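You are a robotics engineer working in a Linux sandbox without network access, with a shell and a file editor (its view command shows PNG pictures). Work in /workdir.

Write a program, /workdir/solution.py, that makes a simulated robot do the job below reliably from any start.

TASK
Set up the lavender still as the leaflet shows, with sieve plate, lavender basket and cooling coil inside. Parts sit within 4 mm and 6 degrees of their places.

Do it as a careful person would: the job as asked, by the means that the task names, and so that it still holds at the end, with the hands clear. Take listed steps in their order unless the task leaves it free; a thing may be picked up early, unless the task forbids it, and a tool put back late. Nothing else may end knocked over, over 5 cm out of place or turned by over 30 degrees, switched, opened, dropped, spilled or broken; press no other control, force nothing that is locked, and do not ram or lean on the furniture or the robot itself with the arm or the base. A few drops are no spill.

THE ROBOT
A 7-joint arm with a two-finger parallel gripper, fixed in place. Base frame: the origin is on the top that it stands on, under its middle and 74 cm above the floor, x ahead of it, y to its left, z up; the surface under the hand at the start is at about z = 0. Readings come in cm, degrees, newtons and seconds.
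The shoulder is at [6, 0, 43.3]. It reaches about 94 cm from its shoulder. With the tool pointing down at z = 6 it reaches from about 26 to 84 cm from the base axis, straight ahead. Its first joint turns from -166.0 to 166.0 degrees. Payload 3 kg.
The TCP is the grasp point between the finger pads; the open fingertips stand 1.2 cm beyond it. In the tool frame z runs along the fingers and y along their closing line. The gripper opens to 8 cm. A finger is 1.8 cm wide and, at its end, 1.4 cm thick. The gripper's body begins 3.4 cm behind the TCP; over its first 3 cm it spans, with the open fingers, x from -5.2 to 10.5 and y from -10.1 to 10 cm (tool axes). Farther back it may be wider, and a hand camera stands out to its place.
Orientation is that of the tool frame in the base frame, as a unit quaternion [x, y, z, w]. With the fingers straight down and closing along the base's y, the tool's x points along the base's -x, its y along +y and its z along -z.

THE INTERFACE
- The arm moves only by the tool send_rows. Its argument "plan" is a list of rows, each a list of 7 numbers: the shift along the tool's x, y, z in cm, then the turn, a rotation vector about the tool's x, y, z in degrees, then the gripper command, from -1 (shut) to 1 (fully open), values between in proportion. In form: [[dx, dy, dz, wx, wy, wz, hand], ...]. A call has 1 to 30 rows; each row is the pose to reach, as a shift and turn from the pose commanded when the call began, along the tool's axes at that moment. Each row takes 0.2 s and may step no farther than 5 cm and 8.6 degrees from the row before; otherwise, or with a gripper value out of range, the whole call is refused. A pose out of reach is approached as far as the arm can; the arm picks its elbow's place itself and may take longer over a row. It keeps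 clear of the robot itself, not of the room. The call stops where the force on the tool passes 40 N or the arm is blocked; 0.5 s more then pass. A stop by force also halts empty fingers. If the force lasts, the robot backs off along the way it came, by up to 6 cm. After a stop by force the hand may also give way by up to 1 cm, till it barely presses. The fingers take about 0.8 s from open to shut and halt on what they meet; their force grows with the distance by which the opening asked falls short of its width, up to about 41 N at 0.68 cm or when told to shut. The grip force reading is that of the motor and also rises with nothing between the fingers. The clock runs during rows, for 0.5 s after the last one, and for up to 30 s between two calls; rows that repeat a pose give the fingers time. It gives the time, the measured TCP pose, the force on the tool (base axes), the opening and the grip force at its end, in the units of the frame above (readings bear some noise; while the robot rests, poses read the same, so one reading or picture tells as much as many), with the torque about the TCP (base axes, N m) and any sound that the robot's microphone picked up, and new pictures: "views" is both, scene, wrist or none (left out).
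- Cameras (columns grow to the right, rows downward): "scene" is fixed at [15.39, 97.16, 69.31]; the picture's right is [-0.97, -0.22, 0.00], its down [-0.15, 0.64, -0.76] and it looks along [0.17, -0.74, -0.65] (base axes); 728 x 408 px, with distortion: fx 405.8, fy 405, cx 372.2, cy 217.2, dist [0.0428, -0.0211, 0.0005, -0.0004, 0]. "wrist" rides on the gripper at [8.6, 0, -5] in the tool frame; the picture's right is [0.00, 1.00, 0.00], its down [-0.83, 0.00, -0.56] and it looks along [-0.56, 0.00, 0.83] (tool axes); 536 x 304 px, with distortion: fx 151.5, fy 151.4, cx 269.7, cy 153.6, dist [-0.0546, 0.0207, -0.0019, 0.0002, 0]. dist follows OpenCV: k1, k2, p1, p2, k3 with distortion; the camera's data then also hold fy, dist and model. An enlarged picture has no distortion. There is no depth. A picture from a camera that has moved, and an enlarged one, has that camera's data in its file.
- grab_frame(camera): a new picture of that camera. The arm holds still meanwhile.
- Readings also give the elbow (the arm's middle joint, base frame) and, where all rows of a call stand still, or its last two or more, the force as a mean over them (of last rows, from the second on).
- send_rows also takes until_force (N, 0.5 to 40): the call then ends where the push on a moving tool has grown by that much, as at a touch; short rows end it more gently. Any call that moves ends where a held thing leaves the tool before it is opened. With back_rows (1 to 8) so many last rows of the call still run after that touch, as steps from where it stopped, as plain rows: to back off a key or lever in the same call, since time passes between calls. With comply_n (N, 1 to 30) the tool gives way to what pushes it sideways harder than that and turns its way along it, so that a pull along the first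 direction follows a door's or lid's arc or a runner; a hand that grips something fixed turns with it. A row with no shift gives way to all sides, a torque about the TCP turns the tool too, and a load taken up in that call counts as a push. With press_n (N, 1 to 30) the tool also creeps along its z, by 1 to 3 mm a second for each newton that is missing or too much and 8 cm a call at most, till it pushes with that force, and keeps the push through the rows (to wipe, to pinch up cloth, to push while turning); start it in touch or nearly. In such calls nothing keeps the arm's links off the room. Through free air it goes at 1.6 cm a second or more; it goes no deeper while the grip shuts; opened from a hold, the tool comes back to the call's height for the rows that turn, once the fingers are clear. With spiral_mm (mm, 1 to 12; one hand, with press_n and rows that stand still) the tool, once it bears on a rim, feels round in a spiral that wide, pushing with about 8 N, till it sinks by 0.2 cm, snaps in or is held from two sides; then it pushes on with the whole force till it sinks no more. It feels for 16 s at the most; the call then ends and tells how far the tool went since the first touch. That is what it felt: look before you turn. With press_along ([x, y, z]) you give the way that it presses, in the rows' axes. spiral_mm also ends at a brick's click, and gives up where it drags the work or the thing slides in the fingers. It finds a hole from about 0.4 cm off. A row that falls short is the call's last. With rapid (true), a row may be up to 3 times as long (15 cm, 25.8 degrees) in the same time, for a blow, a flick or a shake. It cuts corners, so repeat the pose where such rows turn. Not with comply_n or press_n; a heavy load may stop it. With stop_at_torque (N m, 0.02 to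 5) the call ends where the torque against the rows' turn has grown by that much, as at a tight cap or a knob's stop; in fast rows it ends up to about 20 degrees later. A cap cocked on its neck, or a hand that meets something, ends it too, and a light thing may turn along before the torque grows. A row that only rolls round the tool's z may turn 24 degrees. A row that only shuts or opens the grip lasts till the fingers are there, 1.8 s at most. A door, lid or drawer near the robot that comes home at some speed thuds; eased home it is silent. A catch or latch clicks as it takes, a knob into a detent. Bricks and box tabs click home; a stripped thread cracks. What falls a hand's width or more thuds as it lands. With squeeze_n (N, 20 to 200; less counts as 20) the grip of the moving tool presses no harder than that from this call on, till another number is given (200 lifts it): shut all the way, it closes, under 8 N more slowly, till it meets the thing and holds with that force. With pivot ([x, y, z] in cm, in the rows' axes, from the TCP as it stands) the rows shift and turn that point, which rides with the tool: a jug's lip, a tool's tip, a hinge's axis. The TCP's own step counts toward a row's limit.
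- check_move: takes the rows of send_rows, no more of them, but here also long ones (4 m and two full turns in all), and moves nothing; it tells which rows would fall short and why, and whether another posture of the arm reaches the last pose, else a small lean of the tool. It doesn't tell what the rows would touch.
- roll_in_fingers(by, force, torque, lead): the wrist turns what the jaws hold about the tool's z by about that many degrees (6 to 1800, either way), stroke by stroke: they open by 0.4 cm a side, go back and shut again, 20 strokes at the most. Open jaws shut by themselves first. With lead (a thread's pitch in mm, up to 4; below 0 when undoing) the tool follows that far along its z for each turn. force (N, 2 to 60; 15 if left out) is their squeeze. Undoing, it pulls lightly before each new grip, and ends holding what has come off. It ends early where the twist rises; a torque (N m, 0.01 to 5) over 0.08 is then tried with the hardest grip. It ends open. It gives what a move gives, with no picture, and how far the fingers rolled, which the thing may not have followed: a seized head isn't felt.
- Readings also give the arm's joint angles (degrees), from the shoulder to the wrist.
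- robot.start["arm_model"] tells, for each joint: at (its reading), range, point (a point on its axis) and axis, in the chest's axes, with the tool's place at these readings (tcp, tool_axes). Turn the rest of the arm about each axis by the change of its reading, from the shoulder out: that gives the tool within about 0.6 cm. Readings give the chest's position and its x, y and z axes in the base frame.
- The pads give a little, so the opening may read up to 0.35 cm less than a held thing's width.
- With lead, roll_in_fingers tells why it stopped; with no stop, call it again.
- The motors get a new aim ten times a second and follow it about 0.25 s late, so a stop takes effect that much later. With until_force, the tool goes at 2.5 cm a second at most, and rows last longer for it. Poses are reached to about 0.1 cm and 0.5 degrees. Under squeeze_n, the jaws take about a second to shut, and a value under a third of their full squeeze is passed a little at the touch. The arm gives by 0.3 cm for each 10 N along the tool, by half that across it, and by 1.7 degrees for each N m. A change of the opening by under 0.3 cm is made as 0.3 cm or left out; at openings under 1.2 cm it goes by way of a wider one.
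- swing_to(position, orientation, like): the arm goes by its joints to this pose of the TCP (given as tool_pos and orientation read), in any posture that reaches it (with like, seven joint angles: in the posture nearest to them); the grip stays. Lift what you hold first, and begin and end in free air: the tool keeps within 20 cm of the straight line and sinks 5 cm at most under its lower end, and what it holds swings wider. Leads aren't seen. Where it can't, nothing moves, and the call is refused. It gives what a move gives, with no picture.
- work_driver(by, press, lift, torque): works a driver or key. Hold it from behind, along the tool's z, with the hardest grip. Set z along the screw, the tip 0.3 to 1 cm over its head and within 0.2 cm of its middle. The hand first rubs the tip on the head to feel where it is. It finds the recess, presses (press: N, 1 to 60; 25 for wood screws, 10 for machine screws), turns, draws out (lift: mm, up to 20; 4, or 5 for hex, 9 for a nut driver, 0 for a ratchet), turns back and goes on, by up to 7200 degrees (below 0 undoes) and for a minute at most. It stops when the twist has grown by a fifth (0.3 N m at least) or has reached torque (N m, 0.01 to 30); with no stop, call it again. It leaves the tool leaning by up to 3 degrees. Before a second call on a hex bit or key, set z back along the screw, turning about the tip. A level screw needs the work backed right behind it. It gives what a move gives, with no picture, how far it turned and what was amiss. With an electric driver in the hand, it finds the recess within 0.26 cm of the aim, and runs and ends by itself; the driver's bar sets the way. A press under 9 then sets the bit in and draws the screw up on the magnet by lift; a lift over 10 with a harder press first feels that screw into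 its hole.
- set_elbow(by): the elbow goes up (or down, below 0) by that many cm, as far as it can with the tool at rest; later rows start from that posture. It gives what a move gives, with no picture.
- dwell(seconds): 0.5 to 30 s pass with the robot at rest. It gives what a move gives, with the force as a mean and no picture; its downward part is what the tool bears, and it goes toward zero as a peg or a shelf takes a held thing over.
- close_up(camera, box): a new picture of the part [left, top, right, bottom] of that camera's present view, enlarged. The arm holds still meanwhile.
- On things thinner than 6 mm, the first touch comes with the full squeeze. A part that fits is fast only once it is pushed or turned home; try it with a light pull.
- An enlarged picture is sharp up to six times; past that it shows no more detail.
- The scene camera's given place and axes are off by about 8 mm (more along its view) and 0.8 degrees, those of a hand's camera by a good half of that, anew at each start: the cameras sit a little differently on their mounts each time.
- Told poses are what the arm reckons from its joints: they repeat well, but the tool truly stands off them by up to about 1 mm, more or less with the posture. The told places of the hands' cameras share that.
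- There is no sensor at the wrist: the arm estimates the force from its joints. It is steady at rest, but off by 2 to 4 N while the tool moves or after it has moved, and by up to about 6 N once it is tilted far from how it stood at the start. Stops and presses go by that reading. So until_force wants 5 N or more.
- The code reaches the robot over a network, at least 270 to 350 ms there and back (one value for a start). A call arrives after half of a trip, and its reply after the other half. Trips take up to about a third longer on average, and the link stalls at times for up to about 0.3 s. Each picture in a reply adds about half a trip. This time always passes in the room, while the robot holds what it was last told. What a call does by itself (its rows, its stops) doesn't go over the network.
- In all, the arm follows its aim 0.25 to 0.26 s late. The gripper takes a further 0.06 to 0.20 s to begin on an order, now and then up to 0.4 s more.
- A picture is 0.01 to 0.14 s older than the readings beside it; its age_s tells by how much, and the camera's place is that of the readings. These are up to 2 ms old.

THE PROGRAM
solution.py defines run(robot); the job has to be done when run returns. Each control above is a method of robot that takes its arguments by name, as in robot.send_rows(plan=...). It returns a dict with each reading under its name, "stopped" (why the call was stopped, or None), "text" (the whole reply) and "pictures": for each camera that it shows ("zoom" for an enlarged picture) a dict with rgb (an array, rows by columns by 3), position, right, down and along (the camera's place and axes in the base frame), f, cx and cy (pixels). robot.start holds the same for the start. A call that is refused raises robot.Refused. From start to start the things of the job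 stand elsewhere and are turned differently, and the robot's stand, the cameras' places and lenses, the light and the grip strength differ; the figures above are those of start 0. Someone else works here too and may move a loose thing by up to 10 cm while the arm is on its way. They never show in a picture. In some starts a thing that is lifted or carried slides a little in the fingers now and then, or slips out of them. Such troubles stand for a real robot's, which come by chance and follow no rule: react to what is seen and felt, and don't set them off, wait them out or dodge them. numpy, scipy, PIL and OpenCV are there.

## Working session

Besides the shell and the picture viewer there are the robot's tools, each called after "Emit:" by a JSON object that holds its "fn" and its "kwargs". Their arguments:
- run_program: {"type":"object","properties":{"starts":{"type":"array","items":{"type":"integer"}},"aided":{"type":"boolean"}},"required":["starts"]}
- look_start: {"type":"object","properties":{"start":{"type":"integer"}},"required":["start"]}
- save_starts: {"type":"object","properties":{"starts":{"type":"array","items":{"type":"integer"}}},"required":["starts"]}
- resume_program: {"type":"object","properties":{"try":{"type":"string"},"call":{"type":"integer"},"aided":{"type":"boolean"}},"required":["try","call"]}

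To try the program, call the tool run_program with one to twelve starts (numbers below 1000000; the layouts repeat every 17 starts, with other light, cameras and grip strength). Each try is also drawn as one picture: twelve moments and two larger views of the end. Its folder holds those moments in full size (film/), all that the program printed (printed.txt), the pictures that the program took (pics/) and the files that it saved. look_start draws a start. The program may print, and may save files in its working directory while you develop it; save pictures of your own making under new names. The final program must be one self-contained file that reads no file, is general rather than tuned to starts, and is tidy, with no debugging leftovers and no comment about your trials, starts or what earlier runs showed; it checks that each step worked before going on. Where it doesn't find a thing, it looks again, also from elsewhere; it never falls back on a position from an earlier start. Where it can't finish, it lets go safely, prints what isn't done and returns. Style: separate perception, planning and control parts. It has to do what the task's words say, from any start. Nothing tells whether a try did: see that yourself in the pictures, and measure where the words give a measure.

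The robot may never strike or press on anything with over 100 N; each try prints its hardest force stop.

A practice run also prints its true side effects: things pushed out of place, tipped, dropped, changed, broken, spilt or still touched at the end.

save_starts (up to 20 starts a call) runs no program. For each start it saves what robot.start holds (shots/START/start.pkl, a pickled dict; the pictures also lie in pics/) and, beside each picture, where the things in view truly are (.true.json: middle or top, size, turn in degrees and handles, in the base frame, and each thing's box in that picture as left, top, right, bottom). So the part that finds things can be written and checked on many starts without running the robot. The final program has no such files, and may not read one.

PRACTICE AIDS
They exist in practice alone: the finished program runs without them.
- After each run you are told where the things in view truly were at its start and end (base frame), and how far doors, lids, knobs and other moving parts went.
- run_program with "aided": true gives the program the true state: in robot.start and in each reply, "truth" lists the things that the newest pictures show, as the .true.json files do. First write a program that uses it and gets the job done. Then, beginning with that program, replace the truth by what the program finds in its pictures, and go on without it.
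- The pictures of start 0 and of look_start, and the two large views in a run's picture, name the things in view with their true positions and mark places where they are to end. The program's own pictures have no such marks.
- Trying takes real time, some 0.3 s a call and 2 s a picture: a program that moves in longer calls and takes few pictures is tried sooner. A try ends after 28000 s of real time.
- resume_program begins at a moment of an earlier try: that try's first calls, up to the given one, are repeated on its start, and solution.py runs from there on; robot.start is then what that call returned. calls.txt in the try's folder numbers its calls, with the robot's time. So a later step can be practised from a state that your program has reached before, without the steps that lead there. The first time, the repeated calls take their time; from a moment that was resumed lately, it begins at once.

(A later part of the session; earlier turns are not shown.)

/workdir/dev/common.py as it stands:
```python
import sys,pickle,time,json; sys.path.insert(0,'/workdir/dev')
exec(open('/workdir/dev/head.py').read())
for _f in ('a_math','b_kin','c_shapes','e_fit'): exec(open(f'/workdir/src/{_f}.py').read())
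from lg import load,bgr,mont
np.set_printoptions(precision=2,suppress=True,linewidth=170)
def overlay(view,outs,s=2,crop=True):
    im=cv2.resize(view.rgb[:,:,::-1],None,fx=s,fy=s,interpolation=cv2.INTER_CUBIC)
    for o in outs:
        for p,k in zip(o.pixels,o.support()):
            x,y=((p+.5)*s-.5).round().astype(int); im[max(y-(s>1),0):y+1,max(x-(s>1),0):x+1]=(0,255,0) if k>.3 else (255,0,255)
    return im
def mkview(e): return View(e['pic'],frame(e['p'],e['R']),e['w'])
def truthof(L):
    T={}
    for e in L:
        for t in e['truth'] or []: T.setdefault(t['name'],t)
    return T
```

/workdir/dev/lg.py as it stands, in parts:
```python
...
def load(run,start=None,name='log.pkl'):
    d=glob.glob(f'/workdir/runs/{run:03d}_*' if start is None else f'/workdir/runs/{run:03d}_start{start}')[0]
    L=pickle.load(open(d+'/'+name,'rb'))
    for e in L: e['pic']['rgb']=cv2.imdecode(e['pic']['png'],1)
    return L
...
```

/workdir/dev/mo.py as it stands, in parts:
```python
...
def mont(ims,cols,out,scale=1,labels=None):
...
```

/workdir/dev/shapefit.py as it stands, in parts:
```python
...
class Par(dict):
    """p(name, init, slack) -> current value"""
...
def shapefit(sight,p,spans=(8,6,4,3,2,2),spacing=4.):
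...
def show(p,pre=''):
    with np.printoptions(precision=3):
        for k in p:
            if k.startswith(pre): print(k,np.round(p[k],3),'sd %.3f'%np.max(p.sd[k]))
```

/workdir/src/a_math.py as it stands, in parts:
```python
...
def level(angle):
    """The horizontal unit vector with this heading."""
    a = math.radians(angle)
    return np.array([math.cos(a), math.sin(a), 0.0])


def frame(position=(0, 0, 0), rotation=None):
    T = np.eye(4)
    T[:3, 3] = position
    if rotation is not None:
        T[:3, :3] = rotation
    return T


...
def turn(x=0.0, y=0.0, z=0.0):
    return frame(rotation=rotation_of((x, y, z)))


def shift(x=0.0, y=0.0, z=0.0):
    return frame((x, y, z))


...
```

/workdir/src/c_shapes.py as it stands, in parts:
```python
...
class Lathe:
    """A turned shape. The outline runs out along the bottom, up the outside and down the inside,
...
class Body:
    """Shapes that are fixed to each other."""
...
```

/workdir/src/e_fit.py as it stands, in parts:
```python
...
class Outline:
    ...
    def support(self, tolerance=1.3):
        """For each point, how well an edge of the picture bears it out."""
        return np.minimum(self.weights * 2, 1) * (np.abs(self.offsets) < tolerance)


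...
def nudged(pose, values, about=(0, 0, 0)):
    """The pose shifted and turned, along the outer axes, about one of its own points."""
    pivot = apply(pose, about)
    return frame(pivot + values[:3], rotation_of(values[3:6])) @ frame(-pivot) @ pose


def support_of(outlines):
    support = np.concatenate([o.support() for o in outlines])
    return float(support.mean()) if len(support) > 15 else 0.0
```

View /workdir/v/a0.png

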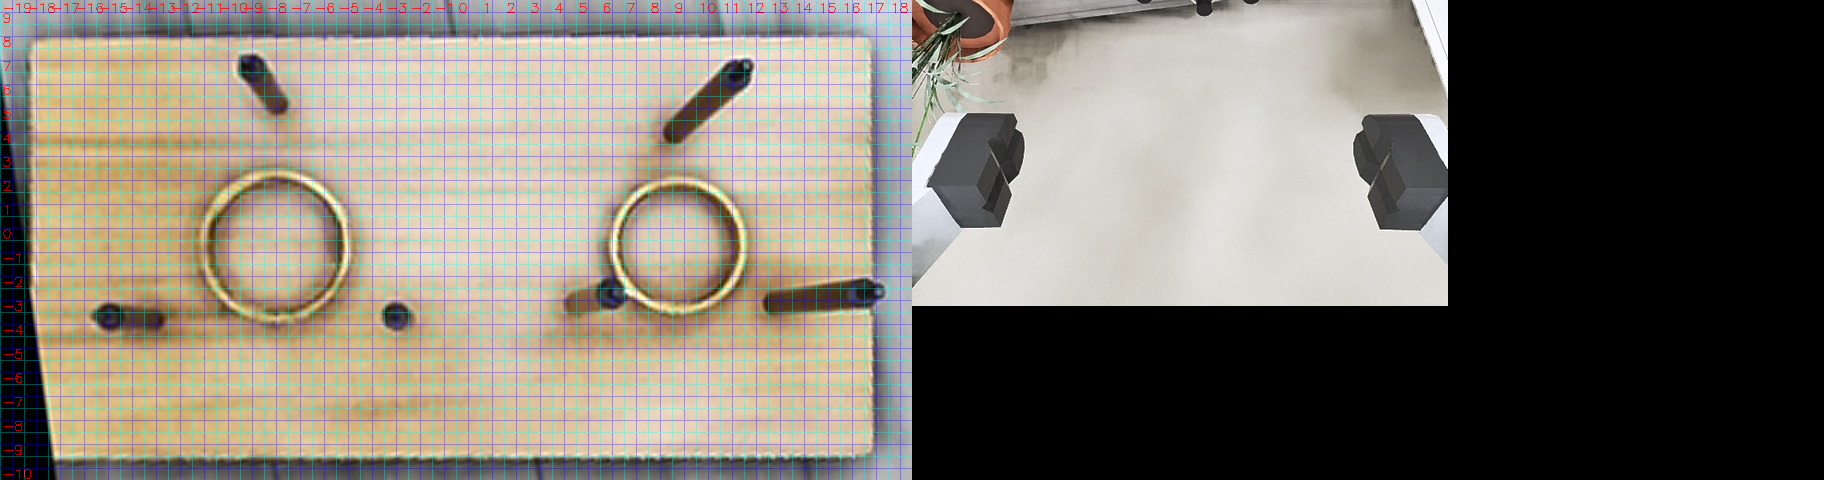

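View /workdir/v/a1.png

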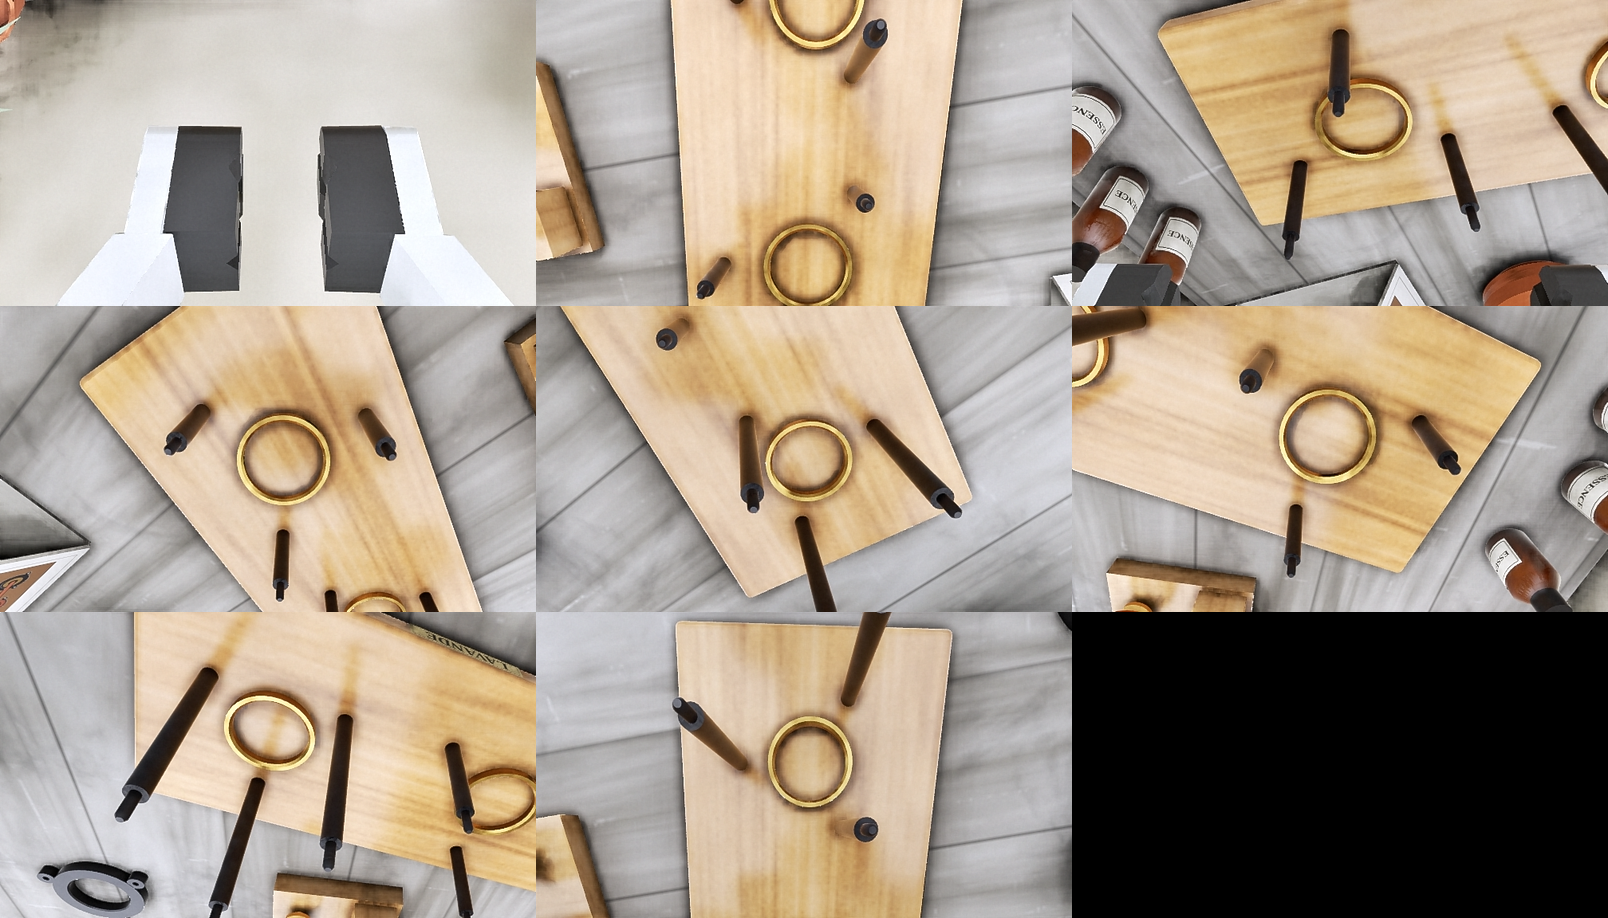

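```bash
cd /workdir; cat > dev/f2.py <<'E'
exec(open('/workdir/dev/shapefit.py').read())
D={}
for s in (4,2,8):
    L=load(7,s); t=truthof(L)['still stand']; D[s]=(t,[mkview(e) for e in L if e['tag']=='stand'],[mkview(e) for e in L if e['tag']=='inner'])
def stand(p):
    h=p('board',1.8,.4); sh=[Box(WOOD,(-p('bx',17),p('bx')),(-p('by',8.5),p('by')),(0,h))]
    pr,pin=p('post r',.45,.1),p('pin r',.22,.1)
    for n,x,R,H,r in(('a',-8,5.7,8.9,2.65),('b',8,4.6,13.4,2.35)):
        x=p(n+'x',x); R=p(n+'R',R); H=p(n+'H',H,.5); S=p(n+'S',H-1.4,.5); r=p(n+'r',r); ro=p(n+'ro',r+.35); rh=p('ring h',.4)
        sh.append(Lathe(BRASS,(r,h),(ro,h),(ro,h+rh),(r+p('rc',.1,.05),h+rh),(r,h+rh-.15),at=shift(x)))
        for a in(90,210,330): sh.append(Lathe(IRON,(0,h),(pr,h),(pr,S),(pin,S),(pin,H-p('tip',.25,.1)),(p('tip r',.1,.05),H),(0,H),at=frame(level(a)*R+[x,0,0])))
    return Body(*sh)
def sight(p):
    B=stand(p); out=[]
    for s,(t,V,W) in D.items():
        M=nudged(np.eye(4),p(f'mount{s}',np.zeros(6),.6)); d=p(f'pose{s}',np.zeros(4),[.1,.1,.05,.5])
        P=frame([t['centre'][0]+d[0],t['centre'][1]+d[1],d[2]])@turn(z=t['yaw']+d[3])
        out+=[(v,v.told@M,B,P,()) for v in V+W]
    return out
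if __name__=='__main__':
    p=Par(); O=shapefit(sight,p,(16,12,10,8,6,4,3,2,2)); show(p); print([round(support_of([o]),2) for o in O])
    print([round(float(np.sqrt(np.mean(o.offsets[o.support()>.5]**2))),2) for o in O if len(o.offsets)>50])
    mont([overlay(o.view,[o],1) for o in O[:6]],3,'v/a.png')
    pickle.dump({k:v for k,v in p.items()},open('/workdir/dev/f2.pkl','wb'))
E
time python3 dev/f2.py
```

```text
board 2.099 sd 0.032
bx 16.979 sd 0.008
by 8.481 sd 0.005
post r 0.448 sd 0.003
pin r 0.447 sd 0.007
ax -7.001 sd 0.006
aR 5.802 sd 0.005
aH 9.472 sd 0.038
aS 7.993 sd 0.044
ar 2.692 sd 0.010
aro 3.009 sd 0.005
ring h 0.807 sd 0.016
rc 0.027 sd 0.011
tip 0.485 sd 0.045
tip r 0.119 sd 0.009
bR 4.599 sd 0.009
bH 13.485 sd 0.044
bS 12.378 sd 0.049
br 2.877 sd 0.030
bro 3.041 sd 0.030
mount4 [-0.178 -0.352  0.808  0.183 -0.261 -0.097] sd 0.030
pose4 [ 0.082 -0.027 -0.006  0.223] sd 0.034
mount2 [ 0.21   0.132  0.315 -0.372  0.173  0.289] sd 0.035
pose2 [-0.047 -0.136  0.007 -0.152] sd 0.037
mount8 [ 0.147  0.299 -0.463 -0.459 -0.074 -0.123] sd 0.042
pose8 [-0.049  0.09   0.029 -0.193] sd 0.039
[0.91, 0.87, 0.92, 0.57, 0.9, 0.56, 0.78, 0.0, 0.5, 0.67, 0.7, 0.69, 0.77, 0.0, 0.92, 0.81, 0.9, 0.52, 0.56, 0.65, 0.0, 0.0, 0.48, 0.51, 0.74, 0.84, 0.75, 0.87, 0.77, 0.52, 0.6, 0.46, 0.6, 0.72, 0.92, 0.79, 0.57, 0.0]
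[0.45, 0.42, 0.3, 0.35, 0.41, 0.49, 0.33, 0.75, 0.59, 0.4, 0.49, 0.8, 0.28, 0.42, 0.34, 0.45, 0.45, 0.33, 0.8, 0.62, 0.48, 0.41, 0.63, 0.33, 0.4, 0.53, 0.38, 0.73, 0.52, 0.53, 0.5, 0.72]
real	0m9.024s
user	0m10.053s
sys	0m0.164s
```

View /workdir/v/a.png

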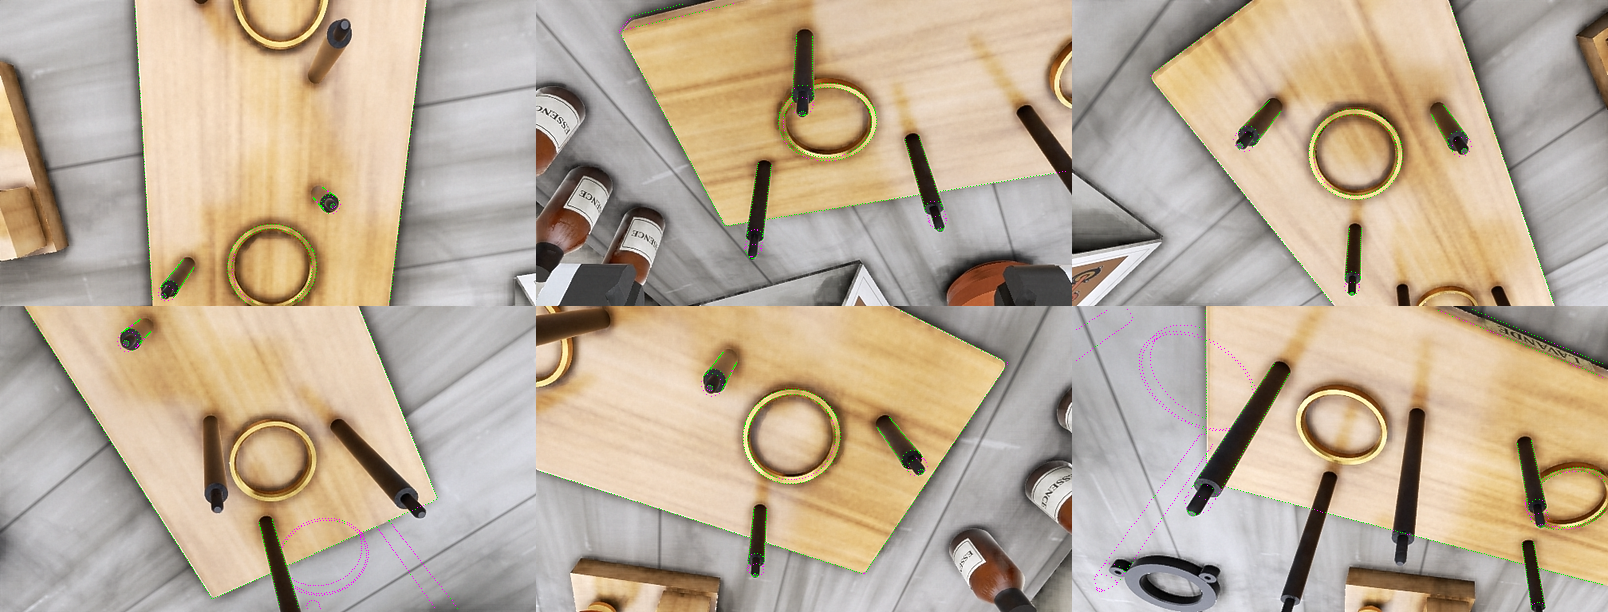

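```bash
cd /workdir && ls -la . src dev runs && wc -l src/* dev/*.py
```

```text
.:
total 64
drwxr-xr-x  9 agent agent  4096 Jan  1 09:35 .
drwxr-xr-x 22 root  root   4096 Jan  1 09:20 ..
drwxr-xr-x  2 agent agent  4096 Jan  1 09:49 dev
-rw-r--r--  1 agent agent   647 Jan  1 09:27 mont.py
drwxr-xr-x  2 agent agent  4096 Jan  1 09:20 pics
drwxr-xr-x 10 agent agent  4096 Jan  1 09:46 runs
drwxr-xr-x 27 agent agent  4096 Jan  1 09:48 shots
-rw-r--r--  1 agent agent 12809 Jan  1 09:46 solution.py
drwxr-xr-x  2 agent agent  4096 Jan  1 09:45 src
drwxr-xr-x  3 agent agent  4096 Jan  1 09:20 start0
-rw-r--r--  1 agent agent   870 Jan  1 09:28 tab.py
drwxr-xr-x  2 agent agent  4096 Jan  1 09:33 v

dev:
total 84
drwxr-xr-x 2 agent agent 4096 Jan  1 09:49 .
drwxr-xr-x 9 agent agent 4096 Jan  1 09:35 ..
-rw-r--r-- 1 agent agent  795 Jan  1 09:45 common.py
-rw-r--r-- 1 agent agent  986 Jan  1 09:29 e1.py
-rw-r--r-- 1 agent agent  962 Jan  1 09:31 e2.py
-rw-r--r-- 1 agent agent 2062 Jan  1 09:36 e3.py
-rw-r--r-- 1 agent agent 2305 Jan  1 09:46 e4.py
-rw-r--r-- 1 agent agent  589 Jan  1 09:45 f1.pkl
-rw-r--r-- 1 agent agent 1006 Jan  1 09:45 f1.py
-rw-r--r-- 1 agent agent 1413 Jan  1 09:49 f2.pkl
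-rw-r--r-- 1 agent agent 1547 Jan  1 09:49 f2.py
-rw-r--r-- 1 agent agent   87 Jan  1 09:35 head.py
-rw-r--r-- 1 agent agent 6310 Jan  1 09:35 kk.py
-rw-r--r-- 1 agent agent  415 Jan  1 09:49 lg.py
-rw-r--r-- 1 agent agent 1717 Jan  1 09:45 m0.py
-rw-r--r-- 1 agent agent  817 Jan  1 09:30 mo.py
-rw-r--r-- 1 agent agent 1102 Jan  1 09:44 rect.py
-rw-r--r-- 1 agent agent 2656 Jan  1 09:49 shapefit.py
-rw-r--r-- 1 agent agent 3143 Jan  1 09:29 xlib.py
-rw-r--r-- 1 agent agent 1051 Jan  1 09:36 xlib2.py

runs:
total 40
drwxr-xr-x 10 agent agent 4096 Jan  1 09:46 .
drwxr-xr-x  9 agent agent 4096 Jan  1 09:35 ..
drwxr-xr-x  3 agent agent 4096 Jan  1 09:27 002_start1
drwxr-xr-x  4 agent agent 4096 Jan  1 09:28 003_start6
drwxr-xr-x  4 agent agent 4096 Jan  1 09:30 004_start10
drwxr-xr-x  4 agent agent 4096 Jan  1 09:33 005_start10
drwxr-xr-x  4 agent agent 4096 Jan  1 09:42 006_start10
drwxr-xr-x  4 agent agent 4096 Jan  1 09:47 007_start2
drwxr-xr-x  4 agent agent 4096 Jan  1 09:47 007_start4
drwxr-xr-x  4 agent agent 4096 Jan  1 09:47 007_start8

src:
total 36
drwxr-xr-x 2 agent agent  4096 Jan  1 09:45 .
drwxr-xr-x 9 agent agent  4096 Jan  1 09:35 ..
-rw-r--r-- 1 agent agent  2438 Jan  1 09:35 a_math.py
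-rw-r--r-- 1 agent agent  3785 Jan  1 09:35 b_kin.py
-rw-r--r-- 1 agent agent 10233 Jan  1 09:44 c_shapes.py
-rw-r--r-- 1 agent agent  6544 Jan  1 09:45 e_fit.py
   92 src/a_math.py
   75 src/b_kin.py
  196 src/c_shapes.py
  131 src/e_fit.py
   17 dev/common.py
   17 dev/e1.py
   22 dev/e2.py
   32 dev/e3.py
   35 dev/e4.py
   19 dev/f1.py
   24 dev/f2.py
    4 dev/head.py
  171 dev/kk.py
    9 dev/lg.py
   15 dev/m0.py
   12 dev/mo.py
   19 dev/rect.py
   49 dev/shapefit.py
   52 dev/xlib.py
   20 dev/xlib2.py
 1011 total
```

```bash
cd /workdir && cat dev/head.py src/a_math.py src/b_kin.py
```

```text
import math
import numpy as np
import cv2
from scipy.spatial.transform import Rotation
# ======================================================================
# Frames and small helpers (cm, degrees, newtons)
# ======================================================================

UP = np.array([0.0, 0.0, 1.0])


def unit(v):
    v = np.asarray(v, float)
    return v / np.maximum(np.linalg.norm(v, axis=-1, keepdims=True), 1e-12)


def wrap(angle, period=360.0):
    return (angle + period / 2) % period - period / 2


def heading(v):
    return math.degrees(math.atan2(v[1], v[0]))


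def level(angle):
    """The horizontal unit vector with this heading."""
    a = math.radians(angle)
    return np.array([math.cos(a), math.sin(a), 0.0])


def frame(position=(0, 0, 0), rotation=None):
    T = np.eye(4)
    T[:3, 3] = position
    if rotation is not None:
        T[:3, :3] = rotation
    return T


def rotation_of(vector):
    """Rotation matrix of a rotation vector in degrees."""
    return cv2.Rodrigues(np.radians(np.asarray(vector, float)))[0]


def vector_of(rotation):
    return Rotation.from_matrix(rotation).as_rotvec(degrees=True)


def turn(x=0.0, y=0.0, z=0.0):
    return frame(rotation=rotation_of((x, y, z)))


def shift(x=0.0, y=0.0, z=0.0):
    return frame((x, y, z))


def inverse(T):
    return frame(-T[:3, :3].T @ T[:3, 3], T[:3, :3].T)


def apply(T, points):
    return np.asarray(points) @ T[:3, :3].T + T[:3, 3]


def moved(T, offset):
    return frame(T[:3, 3] + offset, T[:3, :3])


def swing(a, b):
    """The smallest rotation that takes direction a to direction b."""
    a, b = unit(a), unit(b)
    axis = np.cross(a, b)
    if np.linalg.norm(axis) < 1e-9:
        axis = np.cross(a, np.eye(3)[np.argmin(np.abs(a))])
    return rotation_of(unit(axis) * angle_between(a, b))


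def angle_between(a, b):
    return math.degrees(math.atan2(np.linalg.norm(np.cross(a, b)), np.dot(a, b)))


def gap(A, B):
    """Distance and angle between two poses."""
    cosine = (np.trace(A[:3, :3].T @ B[:3, :3]) - 1) / 2
    return np.linalg.norm(A[:3, 3] - B[:3, 3]), math.degrees(math.acos(np.clip(cosine, -1, 1)))


def between(A, B, share):
    vector = vector_of(A[:3, :3].T @ B[:3, :3])
    return frame(A[:3, 3] + share * (B[:3, 3] - A[:3, 3]), A[:3, :3] @ rotation_of(share * vector))


def tool_down(position, yaw=0.0, tilt=0.0):
    """A tool pose whose camera faces `yaw`; a positive tilt swings the fingers that way."""
    return frame(position) @ turn(z=yaw) @ turn(y=180.0 - tilt)


# ======================================================================
# The arm's kinematics
# ======================================================================

class Kinematics:
    """Forward and inverse kinematics of the seven joints, in the angles that the robot reads out."""

    UPPER_ARM, ELBOW_OFFSET, FOREARM, WRIST_OFFSET, WRIST_TO_TCP = 31.6, 8.25, 38.4, 8.8, 20.7

    def __init__(self, start):
        model = start["arm_model"]
        self.shoulder = np.array(model["point"][0]) + np.array(start["chest position"])
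        self.low, self.high = np.array(model["range"], float).T

    def frames(self, joints):
        """The frames after each joint and the tool's frame: [..., 8, 4, 4]."""
        joints = np.radians(np.asarray(joints, float))
        steps = (((0, 0, 0), 2, 1), ((0, 0, 0), 1, 1), ((0, 0, self.UPPER_ARM), 2, 1),
                 ((self.ELBOW_OFFSET, 0, 0), 1, 1), ((-self.ELBOW_OFFSET, 0, self.FOREARM), 2, 1),
                 ((0, 0, 0), 1, 1), ((-self.WRIST_OFFSET, 0, 0), 2, 1))
        T = frame(self.shoulder)
        result = []
        for k, (offset, axis, _) in enumerate(steps):
            link = np.broadcast_to(frame(offset), joints.shape[:-1] + (4, 4)).copy()
            i, j = (axis + 1) % 3, (axis + 2) % 3
            link[..., i, i] = link[..., j, j] = np.cos(joints[..., k])
            link[..., j, i] = np.sin(joints[..., k])
            link[..., i, j] = -link[..., j, i]
            T = T @ link
            result.append(T)
        result.append(T @ shift(z=self.WRIST_TO_TCP))
        return np.stack(result, axis=-3)

    def tool(self, joints):
        return self.frames(joints)[..., 7, :, :]

    def postures(self, T, step=3.0):
        """All postures that reach the tool pose T, sampled along the last joint."""
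        q7 = np.radians(np.arange(self.low[6], self.high[6], step))
        x, y, z, tcp = T[:3].T
        x6 = np.outer(np.cos(q7), x) - np.outer(np.sin(q7), y)
        y6 = np.cross(z, x6)
        wrist = tcp - self.WRIST_TO_TCP * z + self.WRIST_OFFSET * x6 - self.shoulder
        span = np.linalg.norm(wrist, axis=1)
        a, upper, fore = self.ELBOW_OFFSET, self.UPPER_ARM, self.FOREARM
        l1, l2 = math.hypot(a, upper), math.hypot(a, fore)
        with np.errstate(invalid="ignore"):
            q4 = np.arccos((span ** 2 - l1 ** 2 - l2 ** 2) / (2 * l1 * l2)) + math.atan2(a, upper) + math.atan2(a, fore)
            along = fore + upper * np.cos(q4) + a * np.sin(q4)
            across = -a - upper * np.sin(q4) + a * np.cos(q4)
            wz, wx = wrist @ z, np.sum(wrist * x6, axis=1)
            spread = np.arccos(along / np.hypot(wz, wx))
        found = []
        for side in (1, -1):
            q6 = np.arctan2(-wx, wz) + side * spread
            z5 = np.outer(np.cos(q6), z) - np.sin(q6)[:, None] * x6
            x4 = (wrist - along[:, None] * z5) / across[:, None]
            y4 = np.cross(z5, x4)
            q5 = np.arctan2(-np.sum(y6 * x4, axis=1), np.sum(y6 * y4, axis=1))
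            z3 = np.cos(q4)[:, None] * z5 - np.sin(q4)[:, None] * x4
            for lean in (1, -1):
                q1 = np.arctan2(lean * z3[:, 1], lean * z3[:, 0])
                q2 = lean * np.arccos(np.clip(z3[:, 2], -1, 1))
                y2 = np.stack([-np.sin(q1), np.cos(q1), 0 * q1], axis=1)
                q3 = np.arctan2(-np.sum(y4 * np.cross(y2, z3), axis=1), np.sum(y4 * y2, axis=1))
                found.append(np.stack([q1, q2, q3, q4, q5, q6, q7], axis=1))
        q = np.degrees(np.concatenate(found))
        q[:, 5] = wrap(q[:, 5] - 73) + 73
        return q[self.margin(q) >= 0]

    def margin(self, joints):
        """How far the joint nearest to one of its ends is from it."""
        return np.minimum(joints - self.low, self.high - joints).min(axis=-1)
```

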